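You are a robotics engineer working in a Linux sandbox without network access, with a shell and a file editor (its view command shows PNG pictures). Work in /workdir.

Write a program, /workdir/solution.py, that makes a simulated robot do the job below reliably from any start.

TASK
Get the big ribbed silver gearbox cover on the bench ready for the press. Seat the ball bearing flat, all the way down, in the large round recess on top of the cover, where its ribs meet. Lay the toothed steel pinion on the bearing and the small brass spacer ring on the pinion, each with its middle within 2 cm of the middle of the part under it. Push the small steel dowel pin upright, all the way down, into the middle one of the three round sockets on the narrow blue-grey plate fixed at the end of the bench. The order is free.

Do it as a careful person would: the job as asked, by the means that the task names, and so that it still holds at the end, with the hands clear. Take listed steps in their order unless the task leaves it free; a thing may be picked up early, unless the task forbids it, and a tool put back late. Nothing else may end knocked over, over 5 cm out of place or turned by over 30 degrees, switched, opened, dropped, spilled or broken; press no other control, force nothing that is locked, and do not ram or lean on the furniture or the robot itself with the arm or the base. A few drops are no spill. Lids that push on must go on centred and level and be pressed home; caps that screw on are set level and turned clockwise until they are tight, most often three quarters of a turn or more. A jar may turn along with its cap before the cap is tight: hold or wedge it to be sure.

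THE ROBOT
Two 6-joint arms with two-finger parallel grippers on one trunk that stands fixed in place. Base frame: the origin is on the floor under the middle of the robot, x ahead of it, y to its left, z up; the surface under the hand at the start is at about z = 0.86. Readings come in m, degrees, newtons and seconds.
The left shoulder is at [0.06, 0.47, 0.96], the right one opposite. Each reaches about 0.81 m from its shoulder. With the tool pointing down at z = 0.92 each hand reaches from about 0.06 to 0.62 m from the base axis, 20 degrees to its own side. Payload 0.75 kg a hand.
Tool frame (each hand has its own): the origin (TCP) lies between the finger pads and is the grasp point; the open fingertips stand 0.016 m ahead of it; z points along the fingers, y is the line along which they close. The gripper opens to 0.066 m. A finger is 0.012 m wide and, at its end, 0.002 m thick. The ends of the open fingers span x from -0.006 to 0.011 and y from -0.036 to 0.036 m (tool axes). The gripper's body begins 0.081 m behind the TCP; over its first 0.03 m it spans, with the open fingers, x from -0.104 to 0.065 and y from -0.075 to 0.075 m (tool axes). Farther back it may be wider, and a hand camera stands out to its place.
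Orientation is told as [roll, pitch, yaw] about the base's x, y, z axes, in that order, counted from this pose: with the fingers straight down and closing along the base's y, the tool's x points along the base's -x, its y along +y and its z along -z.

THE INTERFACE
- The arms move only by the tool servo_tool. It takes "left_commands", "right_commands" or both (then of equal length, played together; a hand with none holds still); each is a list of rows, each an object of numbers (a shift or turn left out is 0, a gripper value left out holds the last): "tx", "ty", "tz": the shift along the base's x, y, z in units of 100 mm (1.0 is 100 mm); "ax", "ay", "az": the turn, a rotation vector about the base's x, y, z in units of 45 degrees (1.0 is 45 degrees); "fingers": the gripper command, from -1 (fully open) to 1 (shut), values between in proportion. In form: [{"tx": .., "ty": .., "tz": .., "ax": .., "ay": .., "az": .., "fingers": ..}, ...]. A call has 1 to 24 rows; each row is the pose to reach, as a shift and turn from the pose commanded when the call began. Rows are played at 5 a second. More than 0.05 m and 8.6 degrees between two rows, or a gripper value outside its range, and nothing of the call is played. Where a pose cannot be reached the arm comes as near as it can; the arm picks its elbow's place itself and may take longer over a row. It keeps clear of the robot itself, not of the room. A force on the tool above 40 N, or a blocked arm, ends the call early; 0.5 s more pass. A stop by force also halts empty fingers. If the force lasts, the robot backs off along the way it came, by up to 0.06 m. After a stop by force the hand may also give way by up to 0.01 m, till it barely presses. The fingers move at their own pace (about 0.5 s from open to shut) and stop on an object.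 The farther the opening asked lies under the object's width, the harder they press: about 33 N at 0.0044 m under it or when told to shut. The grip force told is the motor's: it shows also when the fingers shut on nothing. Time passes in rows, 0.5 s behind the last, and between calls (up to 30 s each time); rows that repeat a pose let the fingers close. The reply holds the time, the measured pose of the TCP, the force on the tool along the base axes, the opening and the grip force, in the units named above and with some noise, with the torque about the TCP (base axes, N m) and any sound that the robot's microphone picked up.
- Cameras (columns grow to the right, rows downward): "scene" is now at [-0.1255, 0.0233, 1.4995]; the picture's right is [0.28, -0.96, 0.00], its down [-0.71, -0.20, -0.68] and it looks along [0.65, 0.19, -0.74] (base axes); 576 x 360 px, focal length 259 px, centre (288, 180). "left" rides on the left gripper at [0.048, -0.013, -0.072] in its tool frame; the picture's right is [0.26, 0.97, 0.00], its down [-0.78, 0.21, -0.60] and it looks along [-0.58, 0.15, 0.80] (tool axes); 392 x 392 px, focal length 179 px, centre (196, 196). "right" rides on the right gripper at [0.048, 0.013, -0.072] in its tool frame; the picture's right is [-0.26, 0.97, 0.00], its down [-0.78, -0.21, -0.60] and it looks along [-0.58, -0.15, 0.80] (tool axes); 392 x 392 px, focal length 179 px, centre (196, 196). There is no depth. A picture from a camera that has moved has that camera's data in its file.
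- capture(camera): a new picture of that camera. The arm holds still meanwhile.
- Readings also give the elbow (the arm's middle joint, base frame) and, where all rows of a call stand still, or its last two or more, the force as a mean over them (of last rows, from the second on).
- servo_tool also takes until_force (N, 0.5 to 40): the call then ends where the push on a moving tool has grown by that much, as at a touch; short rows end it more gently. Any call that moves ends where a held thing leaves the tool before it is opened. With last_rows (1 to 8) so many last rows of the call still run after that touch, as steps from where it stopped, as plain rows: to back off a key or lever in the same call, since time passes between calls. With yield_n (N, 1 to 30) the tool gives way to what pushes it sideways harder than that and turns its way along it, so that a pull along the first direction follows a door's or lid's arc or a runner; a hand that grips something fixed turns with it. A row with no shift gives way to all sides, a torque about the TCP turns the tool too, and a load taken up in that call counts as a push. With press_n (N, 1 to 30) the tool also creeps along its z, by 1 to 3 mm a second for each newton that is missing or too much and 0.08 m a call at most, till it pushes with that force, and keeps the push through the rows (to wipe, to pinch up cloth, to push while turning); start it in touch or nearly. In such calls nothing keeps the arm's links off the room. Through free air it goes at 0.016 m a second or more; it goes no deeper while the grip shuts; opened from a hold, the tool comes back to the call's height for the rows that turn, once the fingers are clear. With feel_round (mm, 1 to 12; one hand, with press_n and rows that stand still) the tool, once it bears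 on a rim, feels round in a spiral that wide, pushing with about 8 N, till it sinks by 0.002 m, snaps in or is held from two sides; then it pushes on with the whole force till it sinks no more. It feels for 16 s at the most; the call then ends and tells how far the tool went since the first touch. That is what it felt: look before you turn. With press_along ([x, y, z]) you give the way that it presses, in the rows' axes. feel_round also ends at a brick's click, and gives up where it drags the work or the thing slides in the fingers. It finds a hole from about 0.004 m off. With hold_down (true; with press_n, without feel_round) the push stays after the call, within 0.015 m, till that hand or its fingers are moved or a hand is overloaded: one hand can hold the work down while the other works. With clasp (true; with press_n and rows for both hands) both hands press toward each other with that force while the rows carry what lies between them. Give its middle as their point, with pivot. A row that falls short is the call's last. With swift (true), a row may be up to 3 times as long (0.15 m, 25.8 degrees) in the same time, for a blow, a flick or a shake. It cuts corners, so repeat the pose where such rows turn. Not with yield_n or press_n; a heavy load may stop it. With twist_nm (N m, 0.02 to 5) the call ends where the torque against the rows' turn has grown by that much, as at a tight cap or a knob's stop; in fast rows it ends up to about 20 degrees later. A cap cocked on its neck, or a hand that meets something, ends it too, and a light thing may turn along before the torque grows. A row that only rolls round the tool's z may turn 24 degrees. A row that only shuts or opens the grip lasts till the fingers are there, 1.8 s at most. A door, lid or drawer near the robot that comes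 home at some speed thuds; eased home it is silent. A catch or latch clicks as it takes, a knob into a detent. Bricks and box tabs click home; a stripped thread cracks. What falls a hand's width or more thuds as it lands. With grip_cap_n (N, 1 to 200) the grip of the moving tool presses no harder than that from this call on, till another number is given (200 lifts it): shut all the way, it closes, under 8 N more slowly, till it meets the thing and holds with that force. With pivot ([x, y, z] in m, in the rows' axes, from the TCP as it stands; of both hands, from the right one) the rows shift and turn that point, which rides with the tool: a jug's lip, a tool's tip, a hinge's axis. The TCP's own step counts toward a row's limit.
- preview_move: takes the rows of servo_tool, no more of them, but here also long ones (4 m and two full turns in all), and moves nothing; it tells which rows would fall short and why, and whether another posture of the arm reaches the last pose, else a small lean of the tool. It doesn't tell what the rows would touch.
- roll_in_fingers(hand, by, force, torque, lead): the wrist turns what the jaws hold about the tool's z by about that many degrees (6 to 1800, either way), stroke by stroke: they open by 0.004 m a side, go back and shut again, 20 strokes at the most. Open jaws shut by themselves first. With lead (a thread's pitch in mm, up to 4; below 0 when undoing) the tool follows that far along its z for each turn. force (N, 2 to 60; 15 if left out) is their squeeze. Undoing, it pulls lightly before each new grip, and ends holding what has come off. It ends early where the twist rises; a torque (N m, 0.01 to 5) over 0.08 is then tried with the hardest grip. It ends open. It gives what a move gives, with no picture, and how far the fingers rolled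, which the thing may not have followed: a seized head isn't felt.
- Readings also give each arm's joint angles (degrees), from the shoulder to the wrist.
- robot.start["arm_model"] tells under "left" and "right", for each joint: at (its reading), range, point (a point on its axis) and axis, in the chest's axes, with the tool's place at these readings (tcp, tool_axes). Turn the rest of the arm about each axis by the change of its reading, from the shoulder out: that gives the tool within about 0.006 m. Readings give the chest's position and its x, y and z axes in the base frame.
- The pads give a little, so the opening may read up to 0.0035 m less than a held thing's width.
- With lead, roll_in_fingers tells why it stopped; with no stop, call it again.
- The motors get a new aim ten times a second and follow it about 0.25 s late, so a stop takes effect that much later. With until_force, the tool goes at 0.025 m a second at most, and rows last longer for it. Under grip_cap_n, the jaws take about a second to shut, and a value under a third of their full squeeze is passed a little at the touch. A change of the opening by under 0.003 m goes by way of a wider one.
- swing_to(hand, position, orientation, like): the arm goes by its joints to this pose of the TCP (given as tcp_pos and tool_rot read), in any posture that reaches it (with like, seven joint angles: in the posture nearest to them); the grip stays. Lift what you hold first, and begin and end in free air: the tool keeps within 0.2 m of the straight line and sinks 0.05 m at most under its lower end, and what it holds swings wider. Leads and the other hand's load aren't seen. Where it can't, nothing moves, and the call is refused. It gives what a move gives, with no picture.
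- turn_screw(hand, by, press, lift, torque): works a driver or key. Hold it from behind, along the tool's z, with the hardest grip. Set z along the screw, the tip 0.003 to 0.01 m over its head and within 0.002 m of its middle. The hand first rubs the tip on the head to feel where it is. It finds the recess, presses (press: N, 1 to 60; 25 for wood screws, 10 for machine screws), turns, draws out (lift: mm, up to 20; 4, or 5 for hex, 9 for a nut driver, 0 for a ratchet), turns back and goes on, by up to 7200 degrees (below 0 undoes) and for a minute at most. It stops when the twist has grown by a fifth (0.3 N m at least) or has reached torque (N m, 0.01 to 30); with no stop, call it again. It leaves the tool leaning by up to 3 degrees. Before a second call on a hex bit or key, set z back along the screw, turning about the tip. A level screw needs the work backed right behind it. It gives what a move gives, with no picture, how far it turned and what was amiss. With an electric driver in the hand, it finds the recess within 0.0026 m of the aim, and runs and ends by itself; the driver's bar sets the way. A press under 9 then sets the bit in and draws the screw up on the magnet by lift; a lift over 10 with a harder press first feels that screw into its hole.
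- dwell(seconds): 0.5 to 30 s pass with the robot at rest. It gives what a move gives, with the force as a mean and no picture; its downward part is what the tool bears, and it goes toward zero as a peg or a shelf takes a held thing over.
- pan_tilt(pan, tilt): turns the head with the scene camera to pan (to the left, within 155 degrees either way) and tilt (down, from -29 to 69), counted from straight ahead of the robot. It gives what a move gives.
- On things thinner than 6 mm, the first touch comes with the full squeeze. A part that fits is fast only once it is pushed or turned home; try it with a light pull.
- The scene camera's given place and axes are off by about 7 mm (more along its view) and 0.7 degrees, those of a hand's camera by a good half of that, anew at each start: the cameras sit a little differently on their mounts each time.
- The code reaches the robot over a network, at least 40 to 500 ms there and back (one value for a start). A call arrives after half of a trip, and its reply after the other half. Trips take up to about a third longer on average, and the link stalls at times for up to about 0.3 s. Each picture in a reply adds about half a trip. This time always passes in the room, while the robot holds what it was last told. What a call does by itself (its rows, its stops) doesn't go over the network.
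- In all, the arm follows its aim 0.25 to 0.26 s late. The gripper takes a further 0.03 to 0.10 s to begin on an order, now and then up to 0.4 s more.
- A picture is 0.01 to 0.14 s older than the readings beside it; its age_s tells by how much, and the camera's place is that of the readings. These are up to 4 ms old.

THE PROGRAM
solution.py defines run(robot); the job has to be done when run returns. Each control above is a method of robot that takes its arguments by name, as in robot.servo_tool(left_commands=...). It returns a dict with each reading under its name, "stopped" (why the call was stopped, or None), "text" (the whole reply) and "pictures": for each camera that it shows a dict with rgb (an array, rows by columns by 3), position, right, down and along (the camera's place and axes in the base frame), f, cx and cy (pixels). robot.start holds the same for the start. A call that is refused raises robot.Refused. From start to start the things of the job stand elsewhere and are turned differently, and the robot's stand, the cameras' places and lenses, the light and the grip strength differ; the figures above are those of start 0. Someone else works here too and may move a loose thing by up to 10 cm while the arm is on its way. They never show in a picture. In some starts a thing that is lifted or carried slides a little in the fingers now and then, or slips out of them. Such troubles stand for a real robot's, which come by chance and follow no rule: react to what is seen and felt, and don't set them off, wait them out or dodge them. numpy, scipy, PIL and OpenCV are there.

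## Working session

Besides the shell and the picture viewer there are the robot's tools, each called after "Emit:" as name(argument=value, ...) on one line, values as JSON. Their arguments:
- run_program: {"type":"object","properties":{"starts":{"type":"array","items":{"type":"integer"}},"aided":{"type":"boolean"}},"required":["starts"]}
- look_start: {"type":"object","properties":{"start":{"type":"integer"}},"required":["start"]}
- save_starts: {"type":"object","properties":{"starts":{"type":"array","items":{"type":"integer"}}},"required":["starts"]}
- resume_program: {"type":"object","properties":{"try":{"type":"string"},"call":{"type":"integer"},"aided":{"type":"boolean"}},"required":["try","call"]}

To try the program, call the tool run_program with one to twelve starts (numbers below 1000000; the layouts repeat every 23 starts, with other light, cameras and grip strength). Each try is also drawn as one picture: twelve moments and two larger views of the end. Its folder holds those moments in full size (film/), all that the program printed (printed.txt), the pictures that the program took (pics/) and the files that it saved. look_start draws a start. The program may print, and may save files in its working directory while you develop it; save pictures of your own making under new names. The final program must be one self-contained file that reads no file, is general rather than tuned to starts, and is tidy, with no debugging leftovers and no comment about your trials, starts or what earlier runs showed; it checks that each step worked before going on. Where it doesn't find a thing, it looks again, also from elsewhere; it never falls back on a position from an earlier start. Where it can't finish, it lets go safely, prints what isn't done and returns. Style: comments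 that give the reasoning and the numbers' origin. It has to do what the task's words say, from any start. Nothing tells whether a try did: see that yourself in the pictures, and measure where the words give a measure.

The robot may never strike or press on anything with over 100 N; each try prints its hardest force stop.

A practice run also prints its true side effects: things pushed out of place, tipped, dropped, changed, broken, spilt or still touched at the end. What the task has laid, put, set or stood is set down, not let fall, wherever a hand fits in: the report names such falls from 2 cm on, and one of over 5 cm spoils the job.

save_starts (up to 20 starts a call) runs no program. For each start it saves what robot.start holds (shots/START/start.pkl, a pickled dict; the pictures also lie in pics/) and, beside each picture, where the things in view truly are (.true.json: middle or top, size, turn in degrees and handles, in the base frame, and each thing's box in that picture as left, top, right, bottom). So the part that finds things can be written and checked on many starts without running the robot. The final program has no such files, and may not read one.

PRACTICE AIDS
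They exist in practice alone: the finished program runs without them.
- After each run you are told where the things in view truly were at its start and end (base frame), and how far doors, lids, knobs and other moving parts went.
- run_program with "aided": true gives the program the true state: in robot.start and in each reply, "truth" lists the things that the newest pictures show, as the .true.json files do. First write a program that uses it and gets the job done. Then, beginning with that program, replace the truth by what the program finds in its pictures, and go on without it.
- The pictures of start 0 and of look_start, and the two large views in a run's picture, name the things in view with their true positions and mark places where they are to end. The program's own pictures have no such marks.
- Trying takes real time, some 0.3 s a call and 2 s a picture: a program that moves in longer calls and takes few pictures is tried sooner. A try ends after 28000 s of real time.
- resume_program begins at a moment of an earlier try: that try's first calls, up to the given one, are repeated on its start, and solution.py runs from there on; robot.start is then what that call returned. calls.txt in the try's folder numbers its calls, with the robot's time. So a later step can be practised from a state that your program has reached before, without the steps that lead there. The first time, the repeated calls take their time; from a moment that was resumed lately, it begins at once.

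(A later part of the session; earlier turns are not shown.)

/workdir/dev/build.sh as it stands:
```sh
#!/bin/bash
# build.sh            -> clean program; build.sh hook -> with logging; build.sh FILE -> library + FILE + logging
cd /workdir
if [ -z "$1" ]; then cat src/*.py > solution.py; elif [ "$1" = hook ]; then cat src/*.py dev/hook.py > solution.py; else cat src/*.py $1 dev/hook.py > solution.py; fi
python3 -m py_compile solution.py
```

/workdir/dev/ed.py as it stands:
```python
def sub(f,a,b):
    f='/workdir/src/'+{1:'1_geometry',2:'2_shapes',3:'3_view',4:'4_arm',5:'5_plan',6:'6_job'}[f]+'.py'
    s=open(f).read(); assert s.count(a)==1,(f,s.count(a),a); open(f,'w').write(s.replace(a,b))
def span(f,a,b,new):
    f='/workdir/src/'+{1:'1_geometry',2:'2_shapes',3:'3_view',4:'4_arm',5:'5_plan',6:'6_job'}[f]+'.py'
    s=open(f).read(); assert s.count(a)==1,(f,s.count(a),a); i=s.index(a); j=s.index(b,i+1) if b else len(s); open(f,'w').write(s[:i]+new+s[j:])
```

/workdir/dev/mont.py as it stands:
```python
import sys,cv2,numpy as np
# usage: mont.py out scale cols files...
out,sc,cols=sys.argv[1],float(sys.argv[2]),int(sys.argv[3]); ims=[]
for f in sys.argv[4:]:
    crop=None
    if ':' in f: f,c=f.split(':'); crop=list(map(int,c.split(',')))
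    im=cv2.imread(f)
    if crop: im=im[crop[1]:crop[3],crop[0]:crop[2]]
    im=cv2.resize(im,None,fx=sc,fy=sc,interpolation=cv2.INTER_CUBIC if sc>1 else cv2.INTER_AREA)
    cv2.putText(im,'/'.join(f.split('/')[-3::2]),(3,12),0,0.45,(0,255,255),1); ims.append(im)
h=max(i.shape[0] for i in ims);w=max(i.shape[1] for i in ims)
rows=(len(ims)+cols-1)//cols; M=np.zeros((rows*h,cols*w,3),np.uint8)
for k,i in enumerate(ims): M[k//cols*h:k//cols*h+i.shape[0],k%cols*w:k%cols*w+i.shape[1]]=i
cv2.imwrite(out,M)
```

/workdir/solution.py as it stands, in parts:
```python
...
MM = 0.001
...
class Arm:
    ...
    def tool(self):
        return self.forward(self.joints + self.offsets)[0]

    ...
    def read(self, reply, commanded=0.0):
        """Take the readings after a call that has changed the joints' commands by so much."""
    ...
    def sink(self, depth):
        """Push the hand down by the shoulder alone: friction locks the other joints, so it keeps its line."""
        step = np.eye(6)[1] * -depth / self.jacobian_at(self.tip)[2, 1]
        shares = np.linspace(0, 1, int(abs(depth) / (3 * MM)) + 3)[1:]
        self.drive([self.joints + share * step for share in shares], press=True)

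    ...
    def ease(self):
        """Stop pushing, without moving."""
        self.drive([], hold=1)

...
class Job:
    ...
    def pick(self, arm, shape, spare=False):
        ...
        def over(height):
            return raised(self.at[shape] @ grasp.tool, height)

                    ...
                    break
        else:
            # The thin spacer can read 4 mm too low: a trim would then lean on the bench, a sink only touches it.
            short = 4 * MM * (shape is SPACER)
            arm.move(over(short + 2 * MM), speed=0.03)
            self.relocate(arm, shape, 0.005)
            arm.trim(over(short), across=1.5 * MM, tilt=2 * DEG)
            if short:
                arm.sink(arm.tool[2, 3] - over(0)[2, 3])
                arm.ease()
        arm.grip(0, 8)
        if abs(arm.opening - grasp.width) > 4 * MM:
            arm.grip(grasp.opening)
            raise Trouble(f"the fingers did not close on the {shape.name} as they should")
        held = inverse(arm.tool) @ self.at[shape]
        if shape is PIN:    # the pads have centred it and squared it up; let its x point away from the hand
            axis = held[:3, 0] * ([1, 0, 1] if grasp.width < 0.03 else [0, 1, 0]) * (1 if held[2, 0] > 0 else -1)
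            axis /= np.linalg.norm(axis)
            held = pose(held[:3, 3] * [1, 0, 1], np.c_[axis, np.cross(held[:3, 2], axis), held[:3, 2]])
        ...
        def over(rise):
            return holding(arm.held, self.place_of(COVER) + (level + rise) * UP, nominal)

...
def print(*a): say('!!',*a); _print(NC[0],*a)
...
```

Emit:
run_program(starts=[36,49,62], aided=true)

```text
start 36: the program ran to its end; ended at 602 s after 235 calls; force stops 0; side effects: none; picture: runs/041_start36/film.png
truly, at the start (base frame, m): ball bearing middle [0.306, 0.073, 0.868], turned 153.0 degrees; cover bearing seat top [0.52, 0.17, 0.911], turned -44.0 degrees; steel pinion middle [0.271, 0.233, 0.871], turned 123.0 degrees; twelve millimetre brass spacer middle [0.215, 0.087, 0.866], turned 90.0 degrees; dowel pin middle [0.395, -0.11, 0.866], turned -90.0 degrees; middle dowel socket top [0.58, -0.2, 0.868], turned -90.0 degrees; gearbox cover middle [0.525, 0.121, 0.895], turned -90.0 degrees; upper bench drawer middle [0.389, 0.097, 0.713], slid to 0.0 (shut 0.0, open 0.38); sponge middle [0.4, 0.5, 0.876]
truly, at the end (base frame, m): ball bearing middle [0.306, 0.073, 0.868], turned 153.0 degrees; cover bearing seat top [0.52, 0.17, 0.911], turned -44.0 degrees; steel pinion middle [0.271, 0.233, 0.871], turned 123.0 degrees; twelve millimetre brass spacer middle [0.318, -0.033, 0.866], turned 97.0 degrees; dowel pin middle [0.378, -0.103, 0.866], turned 179.0 degrees; middle dowel socket top [0.58, -0.2, 0.868], turned -90.0 degrees; sponge middle [0.4, 0.5, 0.876]; gauge plunger middle [0.7, 0.53, 1.006], slid to -0.0 (shut 0.0, open 0.035)
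truly, parts that move: upper bench drawer slides from 0 (shut) to 380 (open) mm: 0 at the start, 0 to 0 on the way, 0 at the end; gauge plunger slides from 0 (shut) to 35 (open) mm: -0 at the start, -0 to -0 on the way, -0 at the end; lower bench drawer slides from 0 (shut) to 380 (open) mm: 0 at the start, 0 to 0 on the way, 0 at the end
8 stamp 0.188 T[0.215, 0.087, 0.866]/0
45 stamp 0.009 T[0.296, -0.014, 0.866]/180
50 the spacer ring is not where it was
60 stamp 0.008 T[0.279, -0.081, 0.866]/180
101 stamp 0.195 T[0.299, -0.023, 0.866]/0
158 head [ 476. -120.  866.] 0.0 x[-49.6  28.6   0. ] T[0.475, -0.142, 0.87]/100 -172.0
166 the right hand cannot get at the dowel pin
225 taken
235 not done: ball bearing, pinion, spacer ring, dowel pin
calls 235 t 602 cpu 49

start 49: the program ran to its end; ended at 348 s after 151 calls; force stops 0; side effects: none; picture: runs/041_start49/film.png
truly, at the start (base frame, m): ball bearing middle [0.327, 0.259, 0.868], turned 85.0 degrees; cover bearing seat top [0.57, 0.27, 0.911], turned -44.0 degrees; steel pinion middle [0.349, 0.402, 0.871], turned -180.0 degrees; twelve millimetre brass spacer middle [0.359, 0.133, 0.866], turned 136.0 degrees; dowel pin middle [0.445, -0.01, 0.866], turned -90.0 degrees; middle dowel socket top [0.63, -0.1, 0.868], turned -90.0 degrees; gearbox cover middle [0.575, 0.221, 0.895], turned -90.0 degrees; sponge middle [0.45, 0.6, 0.876]; gauge plunger middle [0.75, 0.63, 1.006], slid to -0.0 (shut 0.0, open 0.035); upper bench drawer middle [0.439, 0.197, 0.713], slid to 0.0 (shut 0.0, open 0.38)
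truly, at the end (base frame, m): ball bearing middle [0.327, 0.259, 0.868], turned 85.0 degrees; cover bearing seat top [0.57, 0.27, 0.911], turned -44.0 degrees; steel pinion middle [0.349, 0.402, 0.871], turned -180.0 degrees; twelve millimetre brass spacer middle [0.344, 0.033, 0.866], turned 138.0 degrees; dowel pin middle [0.431, -0.021, 0.866], turned -80.0 degrees; middle dowel socket top [0.63, -0.1, 0.868], turned -90.0 degrees; sponge middle [0.45, 0.6, 0.876]
truly, parts that move: gauge plunger slides from 0 (shut) to 35 (open) mm: -0 at the start, -0 to -0 on the way, -0 at the end; upper bench drawer slides from 0 (shut) to 380 (open) mm: 0 at the start, 0 to 0 on the way, 0 at the end; lower bench drawer slides from 0 (shut) to 380 (open) mm: 0 at the start, 0 to 0 on the way, 0 at the end
8 stamp 0.147 T[0.359, 0.133, 0.866]/0
13 the spacer ring is not where it was
23 stamp 0.129 T[0.345, 0.079, 0.866]/0
59 stamp 0.011 T[0.354, 0.065, 0.866]/180
94 stamp 0.164 T[0.334, 0.039, 0.866]/0
142 no goal
151 not done: ball bearing, pinion, spacer ring, dowel pin
calls 151 t 348 cpu 38

start 62: the program ran to its end; ended at 333 s after 143 calls; force stops 0; side effects: none; picture: runs/041_start62/film.png
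truly, at the start (base frame, m): ball bearing middle [0.285, 0.165, 0.868], turned -109.0 degrees; cover bearing seat top [0.57, 0.22, 0.911], turned -44.0 degrees; steel pinion middle [0.302, 0.327, 0.871], turned 58.0 degrees; twelve millimetre brass spacer middle [0.307, -0.111, 0.866], turned 113.0 degrees; dowel pin middle [0.445, -0.06, 0.866], turned -90.0 degrees; middle dowel socket top [0.63, -0.15, 0.868], turned -90.0 degrees; gearbox cover middle [0.575, 0.171, 0.895], turned -90.0 degrees; upper bench drawer middle [0.439, 0.147, 0.713], slid to 0.0 (shut 0.0, open 0.38)
truly, at the end (base frame, m): ball bearing middle [0.285, 0.165, 0.868], turned -109.0 degrees; cover bearing seat top [0.57, 0.22, 0.911], turned -44.0 degrees; steel pinion middle [0.302, 0.327, 0.871], turned 58.0 degrees; twelve millimetre brass spacer middle [0.367, 0.004, 0.866], turned 178.0 degrees; dowel pin middle [0.432, -0.061, 0.866], turned -83.0 degrees; middle dowel socket top [0.63, -0.15, 0.868], turned -90.0 degrees; sponge middle [0.45, 0.55, 0.876]
truly, parts that move: upper bench drawer slides from 0 (shut) to 380 (open) mm: 0 at the start, 0 to 0 on the way, 0 at the end; gauge plunger slides from 0 (shut) to 35 (open) mm: -0 at the start, -0 to -0 on the way, -0 at the end; lower bench drawer slides from 0 (shut) to 380 (open) mm: 0 at the start, 0 to 0 on the way, 0 at the end
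8 stamp 0.164 T[0.307, -0.111, 0.866]/0
43 stamp 0.003 T[0.36, 0.015, 0.866]/180
85 stamp 0.214 T[0.356, 0.007, 0.866]/0
134 no goal
143 not done: ball bearing, pinion, spacer ring, dowel pin
calls 143 t 333 cpu 30
```

```bash
cd /workdir; dev/build.sh hook; cp -r src dev/src_042
```

```text
(no output)
```

Emit:
run_program(starts=[63,64,65,66,67,68,69,70,71,72,73,74], aided=true)

```text
start 63: the program ran to its end; ended at 370 s after 163 calls; force stops 0; side effects: none; picture: runs/042_start63/film.png
truly, at the start (base frame, m): ball bearing middle [0.338, 0.168, 0.868], turned 85.0 degrees; cover bearing seat top [0.57, 0.22, 0.911], turned -44.0 degrees; steel pinion middle [0.331, 0.413, 0.871], turned -72.0 degrees; twelve millimetre brass spacer middle [0.297, -0.072, 0.866], turned -28.0 degrees; dowel pin middle [0.445, -0.06, 0.866], turned -90.0 degrees; middle dowel socket top [0.63, -0.15, 0.868], turned -90.0 degrees; gearbox cover middle [0.575, 0.171, 0.895], turned -90.0 degrees; sponge middle [0.45, 0.55, 0.876]; upper bench drawer middle [0.439, 0.147, 0.713], slid to 0.0 (shut 0.0, open 0.38)
truly, at the end (base frame, m): ball bearing middle [0.57, 0.22, 0.92], turned 104.0 degrees; cover bearing seat top [0.57, 0.22, 0.911], turned -44.0 degrees; steel pinion middle [0.571, 0.22, 0.94], turned -86.0 degrees; twelve millimetre brass spacer middle [0.568, 0.219, 0.957], turned 18.0 degrees; middle dowel socket top [0.63, -0.15, 0.868], turned -90.0 degrees; sponge middle [0.45, 0.55, 0.876]
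truly, parts that move: upper bench drawer slides from 0 (shut) to 380 (open) mm: 0 at the start, 0 to 0 on the way, 0 at the end; gauge plunger slides from 0 (shut) to 35 (open) mm: -0 at the start, -0 to -0 on the way, -0 at the end; lower bench drawer slides from 0 (shut) to 380 (open) mm: 0 at the start, 0 to 0 on the way, 0 at the end
163 not done: nothing
calls 163 t 370 cpu 33

start 64: the program ran to its end; ended at 324 s after 154 calls; force stops 0; side effects: none; picture: runs/042_start64/film.png
truly, at the start (base frame, m): ball bearing middle [0.3, 0.12, 0.868], turned 179.0 degrees; cover bearing seat top [0.57, 0.22, 0.911], turned -44.0 degrees; steel pinion middle [0.327, 0.336, 0.871], turned -123.0 degrees; twelve millimetre brass spacer middle [0.358, -0.001, 0.866], turned -23.0 degrees; dowel pin middle [0.445, -0.06, 0.866], turned -90.0 degrees; middle dowel socket top [0.63, -0.15, 0.868], turned -90.0 degrees; gearbox cover middle [0.575, 0.171, 0.895], turned -90.0 degrees
truly, at the end (base frame, m): ball bearing middle [0.57, 0.22, 0.92], turned -161.0 degrees; cover bearing seat top [0.57, 0.22, 0.911], turned -44.0 degrees; steel pinion middle [0.571, 0.219, 0.94], turned -120.0 degrees; twelve millimetre brass spacer middle [0.569, 0.22, 0.957], turned 14.0 degrees; middle dowel socket top [0.63, -0.15, 0.868], turned -90.0 degrees; sponge middle [0.45, 0.55, 0.876]
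truly, parts that move: upper bench drawer slides from 0 (shut) to 380 (open) mm: 0 at the start, 0 to 0 on the way, 0 at the end; gauge plunger slides from 0 (shut) to 35 (open) mm: -0 at the start, -0 to -0 on the way, -0 at the end; lower bench drawer slides from 0 (shut) to 380 (open) mm: 0 at the start, 0 to 0 on the way, 0 at the end
12 the ball bearing is not where it was
154 not done: nothing
calls 154 t 324 cpu 42

start 65: the program ran to its end; ended at 358 s after 161 calls; force stops 0; side effects: none; picture: runs/042_start65/film.png
truly, at the start (base frame, m): ball bearing middle [0.233, 0.11, 0.868], turned 160.0 degrees; cover bearing seat top [0.52, 0.22, 0.911], turned -44.0 degrees; steel pinion middle [0.279, 0.347, 0.871], turned 125.0 degrees; twelve millimetre brass spacer middle [0.281, -0.09, 0.866], turned 21.0 degrees; dowel pin middle [0.395, -0.06, 0.866], turned -90.0 degrees; middle dowel socket top [0.58, -0.15, 0.868], turned -90.0 degrees; gearbox cover middle [0.525, 0.171, 0.895], turned -90.0 degrees; upper bench drawer middle [0.389, 0.147, 0.713], slid to 0.0 (shut 0.0, open 0.38); sponge middle [0.4, 0.55, 0.876]
truly, at the end (base frame, m): ball bearing middle [0.52, 0.22, 0.92], turned -160.0 degrees; cover bearing seat top [0.52, 0.22, 0.911], turned -44.0 degrees; steel pinion middle [0.519, 0.221, 0.94], turned 127.0 degrees; twelve millimetre brass spacer middle [0.519, 0.22, 0.957], turned 71.0 degrees; middle dowel socket top [0.58, -0.15, 0.868], turned -90.0 degrees; sponge middle [0.4, 0.55, 0.876]; gauge plunger middle [0.7, 0.58, 1.006], slid to -0.0 (shut 0.0, open 0.035)
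truly, parts that move: upper bench drawer slides from 0 (shut) to 380 (open) mm: 0 at the start, 0 to 0 on the way, 0 at the end; gauge plunger slides from 0 (shut) to 35 (open) mm: -0 at the start, -0 to -0 on the way, -0 at the end; lower bench drawer slides from 0 (shut) to 380 (open) mm: 0 at the start, 0 to 0 on the way, 0 at the end
161 not done: nothing
calls 161 t 358 cpu 33

start 66: the program ran to its end; ended at 425 s after 215 calls; force stops 0; side effects: none; picture: runs/042_start66/film.png
truly, at the start (base frame, m): ball bearing middle [0.335, 0.173, 0.868], turned 10.0 degrees; cover bearing seat top [0.57, 0.22, 0.911], turned -44.0 degrees; steel pinion middle [0.356, 0.293, 0.871], turned 119.0 degrees; twelve millimetre brass spacer middle [0.315, -0.006, 0.866], turned 96.0 degrees; dowel pin middle [0.445, -0.06, 0.866], turned -90.0 degrees; middle dowel socket top [0.63, -0.15, 0.868], turned -90.0 degrees; gearbox cover middle [0.575, 0.171, 0.895], turned -90.0 degrees
truly, at the end (base frame, m): ball bearing middle [0.57, 0.22, 0.92], turned 45.0 degrees; cover bearing seat top [0.57, 0.22, 0.911], turned -44.0 degrees; steel pinion middle [0.57, 0.22, 0.94], turned 121.0 degrees; twelve millimetre brass spacer middle [0.571, 0.218, 0.957], turned 132.0 degrees; middle dowel socket top [0.63, -0.15, 0.868], turned -90.0 degrees; sponge middle [0.45, 0.55, 0.876]
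truly, parts that move: upper bench drawer slides from 0 (shut) to 380 (open) mm: 0 at the start, 0 to 0 on the way, 0 at the end; gauge plunger slides from 0 (shut) to 35 (open) mm: -0 at the start, -0 to -0 on the way, -0 at the end; lower bench drawer slides from 0 (shut) to 380 (open) mm: 0 at the start, 0 to 0 on the way, 0 at the end
12 the ball bearing is not where it was
35 the left arm was stopped: stopped in row 9 (left hand): the held thing left the tool; the commanded pose is now the measured one
215 not done: nothing
calls 215 t 425 cpu 50

start 67: the program ran to its end; ended at 373 s after 175 calls; force stops 0; side effects: none; picture: runs/042_start67/film.png
truly, at the start (base frame, m): ball bearing middle [0.355, 0.2, 0.868], turned 64.0 degrees; cover bearing seat top [0.57, 0.22, 0.911], turned -44.0 degrees; steel pinion middle [0.301, 0.31, 0.871], turned 160.0 degrees; twelve millimetre brass spacer middle [0.315, 0.082, 0.866], turned 105.0 degrees; dowel pin middle [0.445, -0.06, 0.866], turned -90.0 degrees; middle dowel socket top [0.63, -0.15, 0.868], turned -90.0 degrees; sponge middle [0.45, 0.55, 0.876]; gearbox cover middle [0.575, 0.171, 0.895], turned -90.0 degrees; gauge plunger middle [0.75, 0.58, 1.006], slid to -0.0 (shut 0.0, open 0.035); upper bench drawer middle [0.439, 0.147, 0.713], slid to 0.0 (shut 0.0, open 0.38)
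truly, at the end (base frame, m): ball bearing middle [0.57, 0.22, 0.92], turned 82.0 degrees; cover bearing seat top [0.57, 0.22, 0.911], turned -44.0 degrees; steel pinion middle [0.571, 0.22, 0.94], turned 173.0 degrees; twelve millimetre brass spacer middle [0.57, 0.22, 0.957], turned 137.0 degrees; middle dowel socket top [0.63, -0.15, 0.868], turned -90.0 degrees; sponge middle [0.45, 0.55, 0.876]
truly, parts that move: gauge plunger slides from 0 (shut) to 35 (open) mm: -0 at the start, -0 to -0 on the way, -0 at the end; upper bench drawer slides from 0 (shut) to 380 (open) mm: 0 at the start, 0 to 0 on the way, 0 at the end; lower bench drawer slides from 0 (shut) to 380 (open) mm: 0 at the start, 0 to 0 on the way, 0 at the end
44 the pinion is not where it was
175 not done: nothing
calls 175 t 373 cpu 42

start 68: the program ran to its end; ended at 304 s after 137 calls; force stops 0; side effects: none; picture: runs/042_start68/film.png
truly, at the start (base frame, m): ball bearing middle [0.309, 0.205, 0.868], turned -169.0 degrees; cover bearing seat top [0.52, 0.22, 0.911], turned -44.0 degrees; steel pinion middle [0.29, 0.337, 0.871], turned 141.0 degrees; twelve millimetre brass spacer middle [0.237, 0.038, 0.866], turned -64.0 degrees; dowel pin middle [0.395, -0.06, 0.866], turned -90.0 degrees; middle dowel socket top [0.58, -0.15, 0.868], turned -90.0 degrees; gearbox cover middle [0.525, 0.171, 0.895], turned -90.0 degrees; upper bench drawer middle [0.389, 0.147, 0.713], slid to 0.0 (shut 0.0, open 0.38); sponge middle [0.4, 0.55, 0.876]
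truly, at the end (base frame, m): ball bearing middle [0.52, 0.22, 0.92], turned -150.0 degrees; cover bearing seat top [0.52, 0.22, 0.911], turned -44.0 degrees; steel pinion middle [0.521, 0.219, 0.94], turned 146.0 degrees; twelve millimetre brass spacer middle [0.519, 0.221, 0.957], turned -21.0 degrees; middle dowel socket top [0.58, -0.15, 0.868], turned -90.0 degrees; sponge middle [0.4, 0.55, 0.876]; gauge plunger middle [0.7, 0.58, 1.006], slid to -0.0 (shut 0.0, open 0.035)
truly, parts that move: upper bench drawer slides from 0 (shut) to 380 (open) mm: 0 at the start, 0 to 0 on the way, 0 at the end; gauge plunger slides from 0 (shut) to 35 (open) mm: -0 at the start, -0 to -0 on the way, -0 at the end
137 not done: nothing
calls 137 t 303 cpu 32

start 69: the program ran to its end; ended at 336 s after 162 calls; force stops 0; side effects: none; picture: runs/042_start69/film.png
truly, at the start (base frame, m): ball bearing middle [0.365, 0.076, 0.868], turned -93.0 degrees; cover bearing seat top [0.57, 0.22, 0.911], turned -44.0 degrees; steel pinion middle [0.34, 0.35, 0.871], turned 103.0 degrees; twelve millimetre brass spacer middle [0.277, -0.049, 0.866], turned 42.0 degrees; dowel pin middle [0.445, -0.06, 0.866], turned -90.0 degrees; middle dowel socket top [0.63, -0.15, 0.868], turned -90.0 degrees; gearbox cover middle [0.575, 0.171, 0.895], turned -90.0 degrees; upper bench drawer middle [0.439, 0.147, 0.713], slid to 0.0 (shut 0.0, open 0.38); sponge middle [0.45, 0.55, 0.876]
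truly, at the end (base frame, m): ball bearing middle [0.57, 0.22, 0.92], turned -67.0 degrees; cover bearing seat top [0.57, 0.22, 0.911], turned -44.0 degrees; steel pinion middle [0.569, 0.22, 0.94], turned 101.0 degrees; twelve millimetre brass spacer middle [0.569, 0.22, 0.957], turned 88.0 degrees; dowel pin middle [0.63, -0.151, 0.893], turned 107.0 degrees; middle dowel socket top [0.63, -0.15, 0.868], turned -90.0 degrees; sponge middle [0.45, 0.55, 0.876]
truly, parts that move: upper bench drawer slides from 0 (shut) to 380 (open) mm: 0 at the start, 0 to 0 on the way, 0 at the end; gauge plunger slides from 0 (shut) to 35 (open) mm: -0 at the start, -0 to -0 on the way, -0 at the end; lower bench drawer slides from 0 (shut) to 380 (open) mm: 0 at the start, 0 to 0 on the way, 0 at the end
162 not done: nothing
calls 162 t 336 cpu 34

start 70: the program ran to its end; ended at 315 s after 149 calls; force stops 0; side effects: none; picture: runs/042_start70/film.png
truly, at the start (base frame, m): ball bearing middle [0.322, 0.22, 0.868], turned 26.0 degrees; cover bearing seat top [0.57, 0.22, 0.911], turned -44.0 degrees; steel pinion middle [0.338, 0.368, 0.871], turned 29.0 degrees; twelve millimetre brass spacer middle [0.299, 0.039, 0.866], turned -108.0 degrees; dowel pin middle [0.445, -0.06, 0.866], turned -90.0 degrees; middle dowel socket top [0.63, -0.15, 0.868], turned -90.0 degrees; gearbox cover middle [0.575, 0.171, 0.895], turned -90.0 degrees; sponge middle [0.45, 0.55, 0.876]; upper bench drawer middle [0.439, 0.147, 0.713], slid to 0.0 (shut 0.0, open 0.38)
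truly, at the end (base frame, m): ball bearing middle [0.57, 0.22, 0.92], turned 51.0 degrees; cover bearing seat top [0.57, 0.22, 0.911], turned -44.0 degrees; steel pinion middle [0.57, 0.22, 0.94], turned 25.0 degrees; twelve millimetre brass spacer middle [0.569, 0.221, 0.957], turned -76.0 degrees; middle dowel socket top [0.63, -0.15, 0.868], turned -90.0 degrees; sponge middle [0.45, 0.55, 0.876]
truly, parts that move: upper bench drawer slides from 0 (shut) to 380 (open) mm: 0 at the start, 0 to 0 on the way, 0 at the end; gauge plunger slides from 0 (shut) to 35 (open) mm: -0 at the start, -0 to -0 on the way, -0 at the end; lower bench drawer slides from 0 (shut) to 380 (open) mm: 0 at the start, 0 to 0 on the way, 0 at the end
149 not done: nothing
calls 149 t 315 cpu 33

start 71: the program ran to its end; ended at 476 s after 205 calls; force stops 0; side effects: none; picture: runs/042_start71/film.png
truly, at the start (base frame, m): ball bearing middle [0.353, 0.206, 0.868], turned -180.0 degrees; cover bearing seat top [0.57, 0.22, 0.911], turned -44.0 degrees; steel pinion middle [0.327, 0.375, 0.871], turned -58.0 degrees; twelve millimetre brass spacer middle [0.362, 0.034, 0.866], turned 144.0 degrees; dowel pin middle [0.445, -0.06, 0.866], turned -90.0 degrees; middle dowel socket top [0.63, -0.15, 0.868], turned -90.0 degrees; gearbox cover middle [0.575, 0.171, 0.895], turned -90.0 degrees
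truly, at the end (base frame, m): ball bearing middle [0.57, 0.22, 0.92], turned -149.0 degrees; cover bearing seat top [0.57, 0.22, 0.911], turned -44.0 degrees; steel pinion middle [0.57, 0.22, 0.94], turned -65.0 degrees; twelve millimetre brass spacer middle [0.568, 0.221, 0.957], turned 170.0 degrees; middle dowel socket top [0.63, -0.15, 0.868], turned -90.0 degrees; sponge middle [0.45, 0.55, 0.876]
truly, parts that move: upper bench drawer slides from 0 (shut) to 380 (open) mm: 0 at the start, 0 to 0 on the way, 0 at the end; gauge plunger slides from 0 (shut) to 35 (open) mm: -0 at the start, -0 to -0 on the way, -0 at the end; lower bench drawer slides from 0 (shut) to 380 (open) mm: 0 at the start, 0 to 0 on the way, 0 at the end
12 the ball bearing is not where it was
144 the right arm was stopped: stopped in row 1 (right hand): the held thing left the tool; the commanded pose is now the measured one
205 not done: nothing
calls 205 t 476 cpu 48

start 72: the program ran to its end; ended at 339 s after 160 calls; force stops 0; side effects: none; picture: runs/042_start72/film.png
truly, at the start (base frame, m): ball bearing middle [0.327, 0.259, 0.868], turned 85.0 degrees; cover bearing seat top [0.57, 0.27, 0.911], turned -44.0 degrees; steel pinion middle [0.349, 0.402, 0.871], turned -180.0 degrees; twelve millimetre brass spacer middle [0.359, 0.133, 0.866], turned 136.0 degrees; dowel pin middle [0.445, -0.01, 0.866], turned -90.0 degrees; middle dowel socket top [0.63, -0.1, 0.868], turned -90.0 degrees; gearbox cover middle [0.575, 0.221, 0.895], turned -90.0 degrees; upper bench drawer middle [0.439, 0.197, 0.713], slid to 0.0 (shut 0.0, open 0.38); sponge middle [0.45, 0.6, 0.876]
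truly, at the end (base frame, m): ball bearing middle [0.57, 0.27, 0.92], turned 105.0 degrees; cover bearing seat top [0.57, 0.27, 0.911], turned -44.0 degrees; steel pinion middle [0.569, 0.269, 0.94], turned 170.0 degrees; twelve millimetre brass spacer middle [0.569, 0.27, 0.957], turned 157.0 degrees; middle dowel socket top [0.63, -0.1, 0.868], turned -90.0 degrees; sponge middle [0.45, 0.6, 0.876]
truly, parts that move: upper bench drawer slides from 0 (shut) to 380 (open) mm: 0 at the start, 0 to 0 on the way, 0 at the end; gauge plunger slides from 0 (shut) to 35 (open) mm: -0 at the start, -0 to -0 on the way, -0 at the end; lower bench drawer slides from 0 (shut) to 380 (open) mm: 0 at the start, 0 to 0 on the way, 0 at the end
160 not done: nothing
calls 160 t 339 cpu 34

start 73: the program ran to its end; ended at 644 s after 282 calls; force stops 0; side effects: none; picture: runs/042_start73/film.png
truly, at the start (base frame, m): ball bearing middle [0.338, 0.128, 0.868], turned -37.0 degrees; cover bearing seat top [0.57, 0.22, 0.911], turned -44.0 degrees; steel pinion middle [0.328, 0.323, 0.871], turned 11.0 degrees; twelve millimetre brass spacer middle [0.368, 0.006, 0.866], turned -16.0 degrees; dowel pin middle [0.445, -0.06, 0.866], turned -90.0 degrees; middle dowel socket top [0.63, -0.15, 0.868], turned -90.0 degrees; gearbox cover middle [0.575, 0.171, 0.895], turned -90.0 degrees; sponge middle [0.45, 0.55, 0.876]; upper bench drawer middle [0.439, 0.147, 0.713], slid to 0.0 (shut 0.0, open 0.38)
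truly, at the end (base frame, m): ball bearing middle [0.57, 0.22, 0.92], turned 2.0 degrees; cover bearing seat top [0.57, 0.22, 0.911], turned -44.0 degrees; steel pinion middle [0.572, 0.219, 0.94], turned 30.0 degrees; twelve millimetre brass spacer middle [0.57, 0.22, 0.957], turned 12.0 degrees; middle dowel socket top [0.63, -0.15, 0.868], turned -90.0 degrees; sponge middle [0.45, 0.55, 0.876]
truly, parts that move: upper bench drawer slides from 0 (shut) to 380 (open) mm: 0 at the start, 0 to 0 on the way, 0 at the end; gauge plunger slides from 0 (shut) to 35 (open) mm: -0 at the start, -0 to -0 on the way, -0 at the end; lower bench drawer slides from 0 (shut) to 380 (open) mm: 0 at the start, 0 to 0 on the way, 0 at the end
19 the left arm was stopped: stopped in row 8 (left hand): the held thing left the tool; the commanded pose is now the measured one
79 the left arm was stopped: stopped in row 8 (left hand): the held thing left the tool; the commanded pose is now the measured one
282 not done: nothing
calls 282 t 644 cpu 51

start 74: the program ran to its end; ended at 346 s after 175 calls; force stops 0; side effects: none; picture: runs/042_start74/film.png
truly, at the start (base frame, m): ball bearing middle [0.28, 0.171, 0.868], turned 82.0 degrees; cover bearing seat top [0.57, 0.22, 0.911], turned -44.0 degrees; steel pinion middle [0.322, 0.277, 0.871], turned -49.0 degrees; twelve millimetre brass spacer middle [0.318, -0.048, 0.866], turned 48.0 degrees; dowel pin middle [0.445, -0.06, 0.866], turned -90.0 degrees; middle dowel socket top [0.63, -0.15, 0.868], turned -90.0 degrees; gearbox cover middle [0.575, 0.171, 0.895], turned -90.0 degrees; sponge middle [0.45, 0.55, 0.876]; upper bench drawer middle [0.439, 0.147, 0.713], slid to 0.0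 (shut 0.0, open 0.38)
truly, at the end (base frame, m): ball bearing middle [0.57, 0.22, 0.92], turned 106.0 degrees; cover bearing seat top [0.57, 0.22, 0.911], turned -44.0 degrees; steel pinion middle [0.57, 0.221, 0.94], turned -54.0 degrees; twelve millimetre brass spacer middle [0.568, 0.219, 0.957], turned 97.0 degrees; dowel pin middle [0.63, -0.151, 0.893], turned 107.0 degrees; middle dowel socket top [0.63, -0.15, 0.868], turned -90.0 degrees; sponge middle [0.45, 0.55, 0.876]
truly, parts that move: upper bench drawer slides from 0 (shut) to 380 (open) mm: 0 at the start, 0 to 0 on the way, 0 at the end; gauge plunger slides from 0 (shut) to 35 (open) mm: -0 at the start, -0 to -0 on the way, -0 at the end; lower bench drawer slides from 0 (shut) to 380 (open) mm: 0 at the start, 0 to 0 on the way, 0 at the end
45 the pinion is not where it was
175 not done: nothing
calls 175 t 346 cpu 41
```

```bash
cd /workdir; cat dev/endpin.sh; dev/endpin.sh 042; for r in runs/042_*; do echo $r $(grep -E "PLACED dowel" $r/trace.txt | cut -c1-110| tail -1) pin-sinks $(awk '/grasp dowel/{f=1} f&&/ sink/{n++} END{print n}' $r/trace.txt) rubs $(grep -c " rub " $r/trace.txt); done
```

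```text
#!/bin/bash
# last right-hand picture of each try of a run
f=""; for r in runs/$1_start*; do f="$f $(ls $r/pics/*_right.png | tail -1):86,90,306,310"; done
python3 dev/mont.py v/a.png 1.5 4 $f
runs/042_start63 157 PLACED dowel pin [ 0. 0. 25.] 90.0 x[ 0. 0. -57.3] T[0.63, -0.151, 0.893]/0 pin-sinks 4 rubs 3
runs/042_start64 148 PLACED dowel pin [ 0. 0. 25.] 90.0 x[ 0. 0. -57.3] T[0.63, -0.151, 0.893]/0 pin-sinks 3 rubs 1
runs/042_start65 155 PLACED dowel pin [ 0. 0. 25.] 90.0 x[ 0. 0. -57.3] T[0.58, -0.15, 0.893]/0 pin-sinks 3 rubs 7
runs/042_start66 209 PLACED dowel pin [ 0. 0. 25.] 90.0 x[ 0. 0. -57.3] T[0.629, -0.15, 0.893]/0 pin-sinks 6 rubs 3
runs/042_start67 169 PLACED dowel pin [ 0. 0. 25.] 90.0 x[ 0. 0. -57.3] T[0.63, -0.151, 0.893]/0 pin-sinks 5 rubs 2
runs/042_start68 131 PLACED dowel pin [ 0. 0. 25.] 90.0 x[ 0. 0. -57.3] T[0.581, -0.151, 0.893]/0 pin-sinks 3 rubs 2
runs/042_start69 156 PLACED dowel pin [ 0. 0. 25.] 90.0 x[ 0. 0. -57.3] T[0.63, -0.151, 0.893]/0 pin-sinks 4 rubs 8
runs/042_start70 143 PLACED dowel pin [ 0. 0. 25.] 90.0 x[ 0. 0. -57.3] T[0.63, -0.15, 0.893]/0 pin-sinks 4 rubs 4
runs/042_start71 199 PLACED dowel pin [ 0. 0. 25.] 90.0 x[ 0. 0. -57.3] T[0.63, -0.151, 0.893]/0 pin-sinks 5 rubs 7
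runs/042_start72 154 PLACED dowel pin [ 0. 0. 25.] 90.0 x[ 0. 0. -57.3] T[0.63, -0.1, 0.893]/0 pin-sinks 3 rubs 2
runs/042_start73 276 PLACED dowel pin [ 0. 0. 25.] 90.0 x[ 0. 0. -57.3] T[0.63, -0.151, 0.893]/0 pin-sinks 10 rubs 3
runs/042_start74 169 PLACED dowel pin [ 0. 0. 25.] 90.0 x[ 0. 0. -57.3] T[0.63, -0.151, 0.893]/0 pin-sinks 4 rubs 1
```

View /workdir/v/a.png

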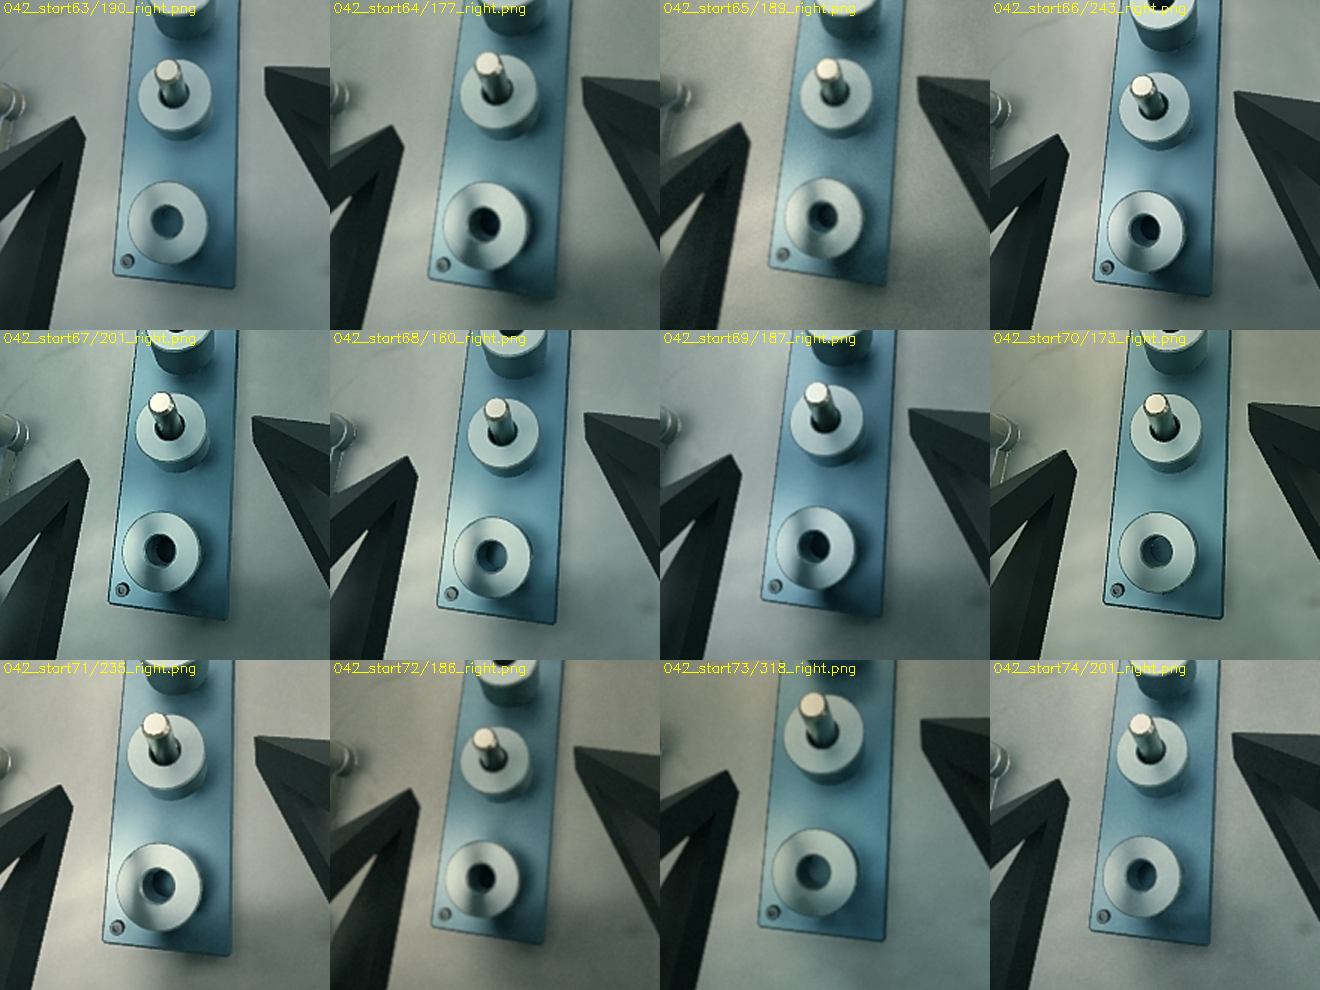

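```bash
cd /workdir; for r in runs/042_*; do echo $r; awk '/grasp spacer/{f=1} f&&/trim/{t=$0} f&&/sink/{s=$0} f&&/grip w/{print "  " t " |" s " |" $0; g=1; next} g&&/fit spacer/{print "     " $0; f=0; g=0}' $r/trace.txt | sed 's/  */ /g' | cut -c1-190; done; grep -h stamp runs/042_*/trace.txt | head
```

```text
runs/042_start63
 84 trim 3 left [-0.2 0.8 -0.5 1.5 0.4 0. ] | 85 sink 4.5 -> 3.4 [-2.2, 3.0, 8.6] | 87 grip w 36.1 tip [312.9 -72.9 866.1]
 89 fit spacer ring 0.95/69 [313.7 -73.2 890.9] 0.5 d [ 1.1 0.4 0.5 -0.3 0.4 0. ] T[0.299, -0.073, 0.897]/0
runs/042_start64
 88 trim 1 left [-0. -0.4 0. 0.5 0.3 -0.5] | 89 sink 3.9 -> 1.8 [-5.4, 6.2, 2.3] | 91 grip w 36.0 tip [361. -6.9 866.6]
 93 fit spacer ring 0.97/71 [361.7 -8.6 897. ] 0.2 d [0.1 0.8 1.2 0.5 0.3 0. ] T[0.361, -0.004, 0.902]/1
runs/042_start65
 87 trim 1 left [ 0.2 -0.8 0.5 0.9 0.5 -2.1] | 88 sink 3.4 -> 1.0 [-0.3, 0.9, 4.9] | 90 grip w 36.7 tip [289.8 -96. 866.8]
 92 fit spacer ring 0.95/71 [292.6 -96.6 893.9] 0.9 d [ 1. -0.7 0.3 -0.1 -0.4 0. ] T[0.285, -0.093, 0.9]/1
runs/042_start66
 124 trim 0 left [ 1.1 -0.4 0.8 -0.4 0.1 0.2] |125 sink 3.3 -> -0.3 [-0.5, 0.6, 4.6] |127 grip w 36.3 tip [322.3 -7.6 868.5]
 129 fit spacer ring 0.97/73 [324.4 -10.1 896.8] 0.6 d [ 0.2 -0.7 0.4 -0.2 -0.2 0. ] T[0.317, -0.011, 0.902]/1
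runs/042_start67
 92 trim 0 left [ 0.4 -0.1 0.3 -0. -0. 0.3] | 93 sink 3.7 -> 3.0 [-1.2, 1.7, 4.5] | 95 grip w 35.6 tip [314. 82.6 865.7]
 97 fit spacer ring 0.99/72 [316.7 80.7 896.1] 0.3 d [ 0.4 0.8 0.5 0.1 0. -0. ] T[0.318, 0.079, 0.901]/0
runs/042_start68
 77 trim 1 left [ 1. 0.5 -0.2 0.3 -0.4 0.5] | 78 sink 4.2 -> 2.4 [-0.9, 3.5, 2.7] | 80 grip w 36.5 tip [231.7 32.5 866. ]
 82 fit spacer ring 0.93/69 [233.7 31.4 896. ] 0.6 d [ 0.5 0.1 0.5 -0.1 -0.1 0. ] T[0.239, 0.036, 0.902]/1
runs/042_start69
 91 trim 1 left [-0.1 0.3 -0.3 0.7 -0. 2.3] | 92 sink 4.3 -> 3.2 [-4.5, 11.0, 2.3] | 94 grip w 36.8 tip [263.5 -56.1 866. ]
 96 fit spacer ring 0.88/67 [264.7 -60. 894.3] 0.5 d [ 1.1 -1.5 -0.1 -0.1 0.1 0. ] T[0.278, -0.052, 0.902]/0
runs/042_start70
 84 trim 1 left [-0.2 0.5 -0.8 1. 0.4 1.1] | 85 sink 4.8 -> 4.7 [-1.7, 3.3, 5.9] | 87 grip w 35.4 tip [295.4 34.4 864. ]
 89 fit spacer ring 0.96/69 [295.7 34.3 894.3] 0.3 d [ 1. 1.4 0.3 0.3 -0.2 -0. ] T[0.301, 0.039, 0.9]/0
runs/042_start71
 107 trim 0 left [-1. -1.3 -0.9 -0. 0. 0.3] |108 sink 4.9 -> 4.3 [-7.0, 10.0, 2.2] |110 grip w 36.0 tip [372.2 28.3 866. ]
 112 fit spacer ring 1.00/73 [372.1 28.9 892.9] 0.4 d [1.7 3.4 0.1 0.4 0.1 0. ] T[0.365, 0.034, 0.898]/0
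runs/042_start72
 81 trim 1 left [-0.9 -0.6 -0.6 -0. 0.5 -0.6] | 82 sink 4.5 -> 3.8 [-2.0, 5.1, 3.2] | 84 grip w 36.7 tip [366.1 131.6 865.2]
 86 fit spacer ring 0.96/71 [366.7 129.9 896.1] 0.7 d [ 0.5 0.6 0. 0.2 -0.6 0. ] T[0.36, 0.131, 0.902]/0
runs/042_start73
 128 trim 1 left [0.4 1. 0.2 0.7 0.6 0.2] |129 sink 3.7 -> 2.3 [-2.2, 6.3, 4.3] |131 grip w 36.3 tip [371.8 2.9 866.1]
 133 fit spacer ring 0.92/67 [373.6 1.6 894.5] 0.2 d [-0.5 0.2 1.3 0.3 0.2 0. ] T[0.371, 0.003, 0.899]/0
runs/042_start74
 94 trim 2 left [-0.1 0.6 0.5 0.7 -0.2 1.3] | 95 sink 3.5 -> 0.9 [-1.0, 2.5, 4.1] | 97 grip w 36.1 tip [301.3 -65. 866.5]
 99 fit spacer ring 0.93/70 [302.8 -66.5 892. ] 0.2 d [ 1.1 0.2 0.1 -0.3 -0.1 0. ] T[0.32, -0.049, 0.898]/0
```

```bash
cd /workdir; dev/build.sh; awk 'length>120{print FILENAME": "FNR}' solution.py; python3 -m pyflakes solution.py 2>&1 | head; python3 - <<'E'
import ast,re
src=open('/workdir/solution.py').read(); t=ast.parse(src)
names=set()
for n in ast.walk(t):
    if isinstance(n,(ast.FunctionDef,ast.ClassDef)): names.add(n.name)
    if isinstance(n,ast.Name) and isinstance(n.ctx,ast.Store): names.add(n.id)
    if isinstance(n,ast.Attribute) and isinstance(n.ctx,ast.Store): names.add(n.attr)
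print([n for n in names if len(re.findall(r'\b'+n+r'\b',src))<2])
E
grep -n -i -E "start [0-9]|trial|run [0-9]|truth|open\(|pickle|debug" solution.py; wc solution.py
```

```text
python3.13: No module named pyflakes
[]
 1445  9961 75949 solution.py
```

```bash
cd /workdir/dev; cat > e.py <<'E'
from ed import *
sub(6,"""                arm.sink(arm.tool[2, 3] - over(0)[2, 3])
                arm.ease()
""","""                arm.sink(arm.tool[2, 3] - over(-1.5 * MM)[2, 3])    # so short a move falls short by about that
                arm.ease()
""")
E
python3 e.py; cd ..; dev/build.sh; awk 'length>120{print FILENAME": "FNR}' solution.py; python3 -c "import solution; print(solution.run)"; tail -12 solution.py; cp solution.py dev/cand043.py
```

```text
<function run at 0x7facb3b0d300>
    def finish(self):
        for arm in self.arms:
            try:
                self.free_hand(arm)
                self.park(arm)
            except Trouble as trouble:
                print(trouble)
        print("not done: " + (", ".join(shape.name for shape in BASE if shape not in self.placed) or "nothing"))


def run(robot):
    Job(robot).work()
```

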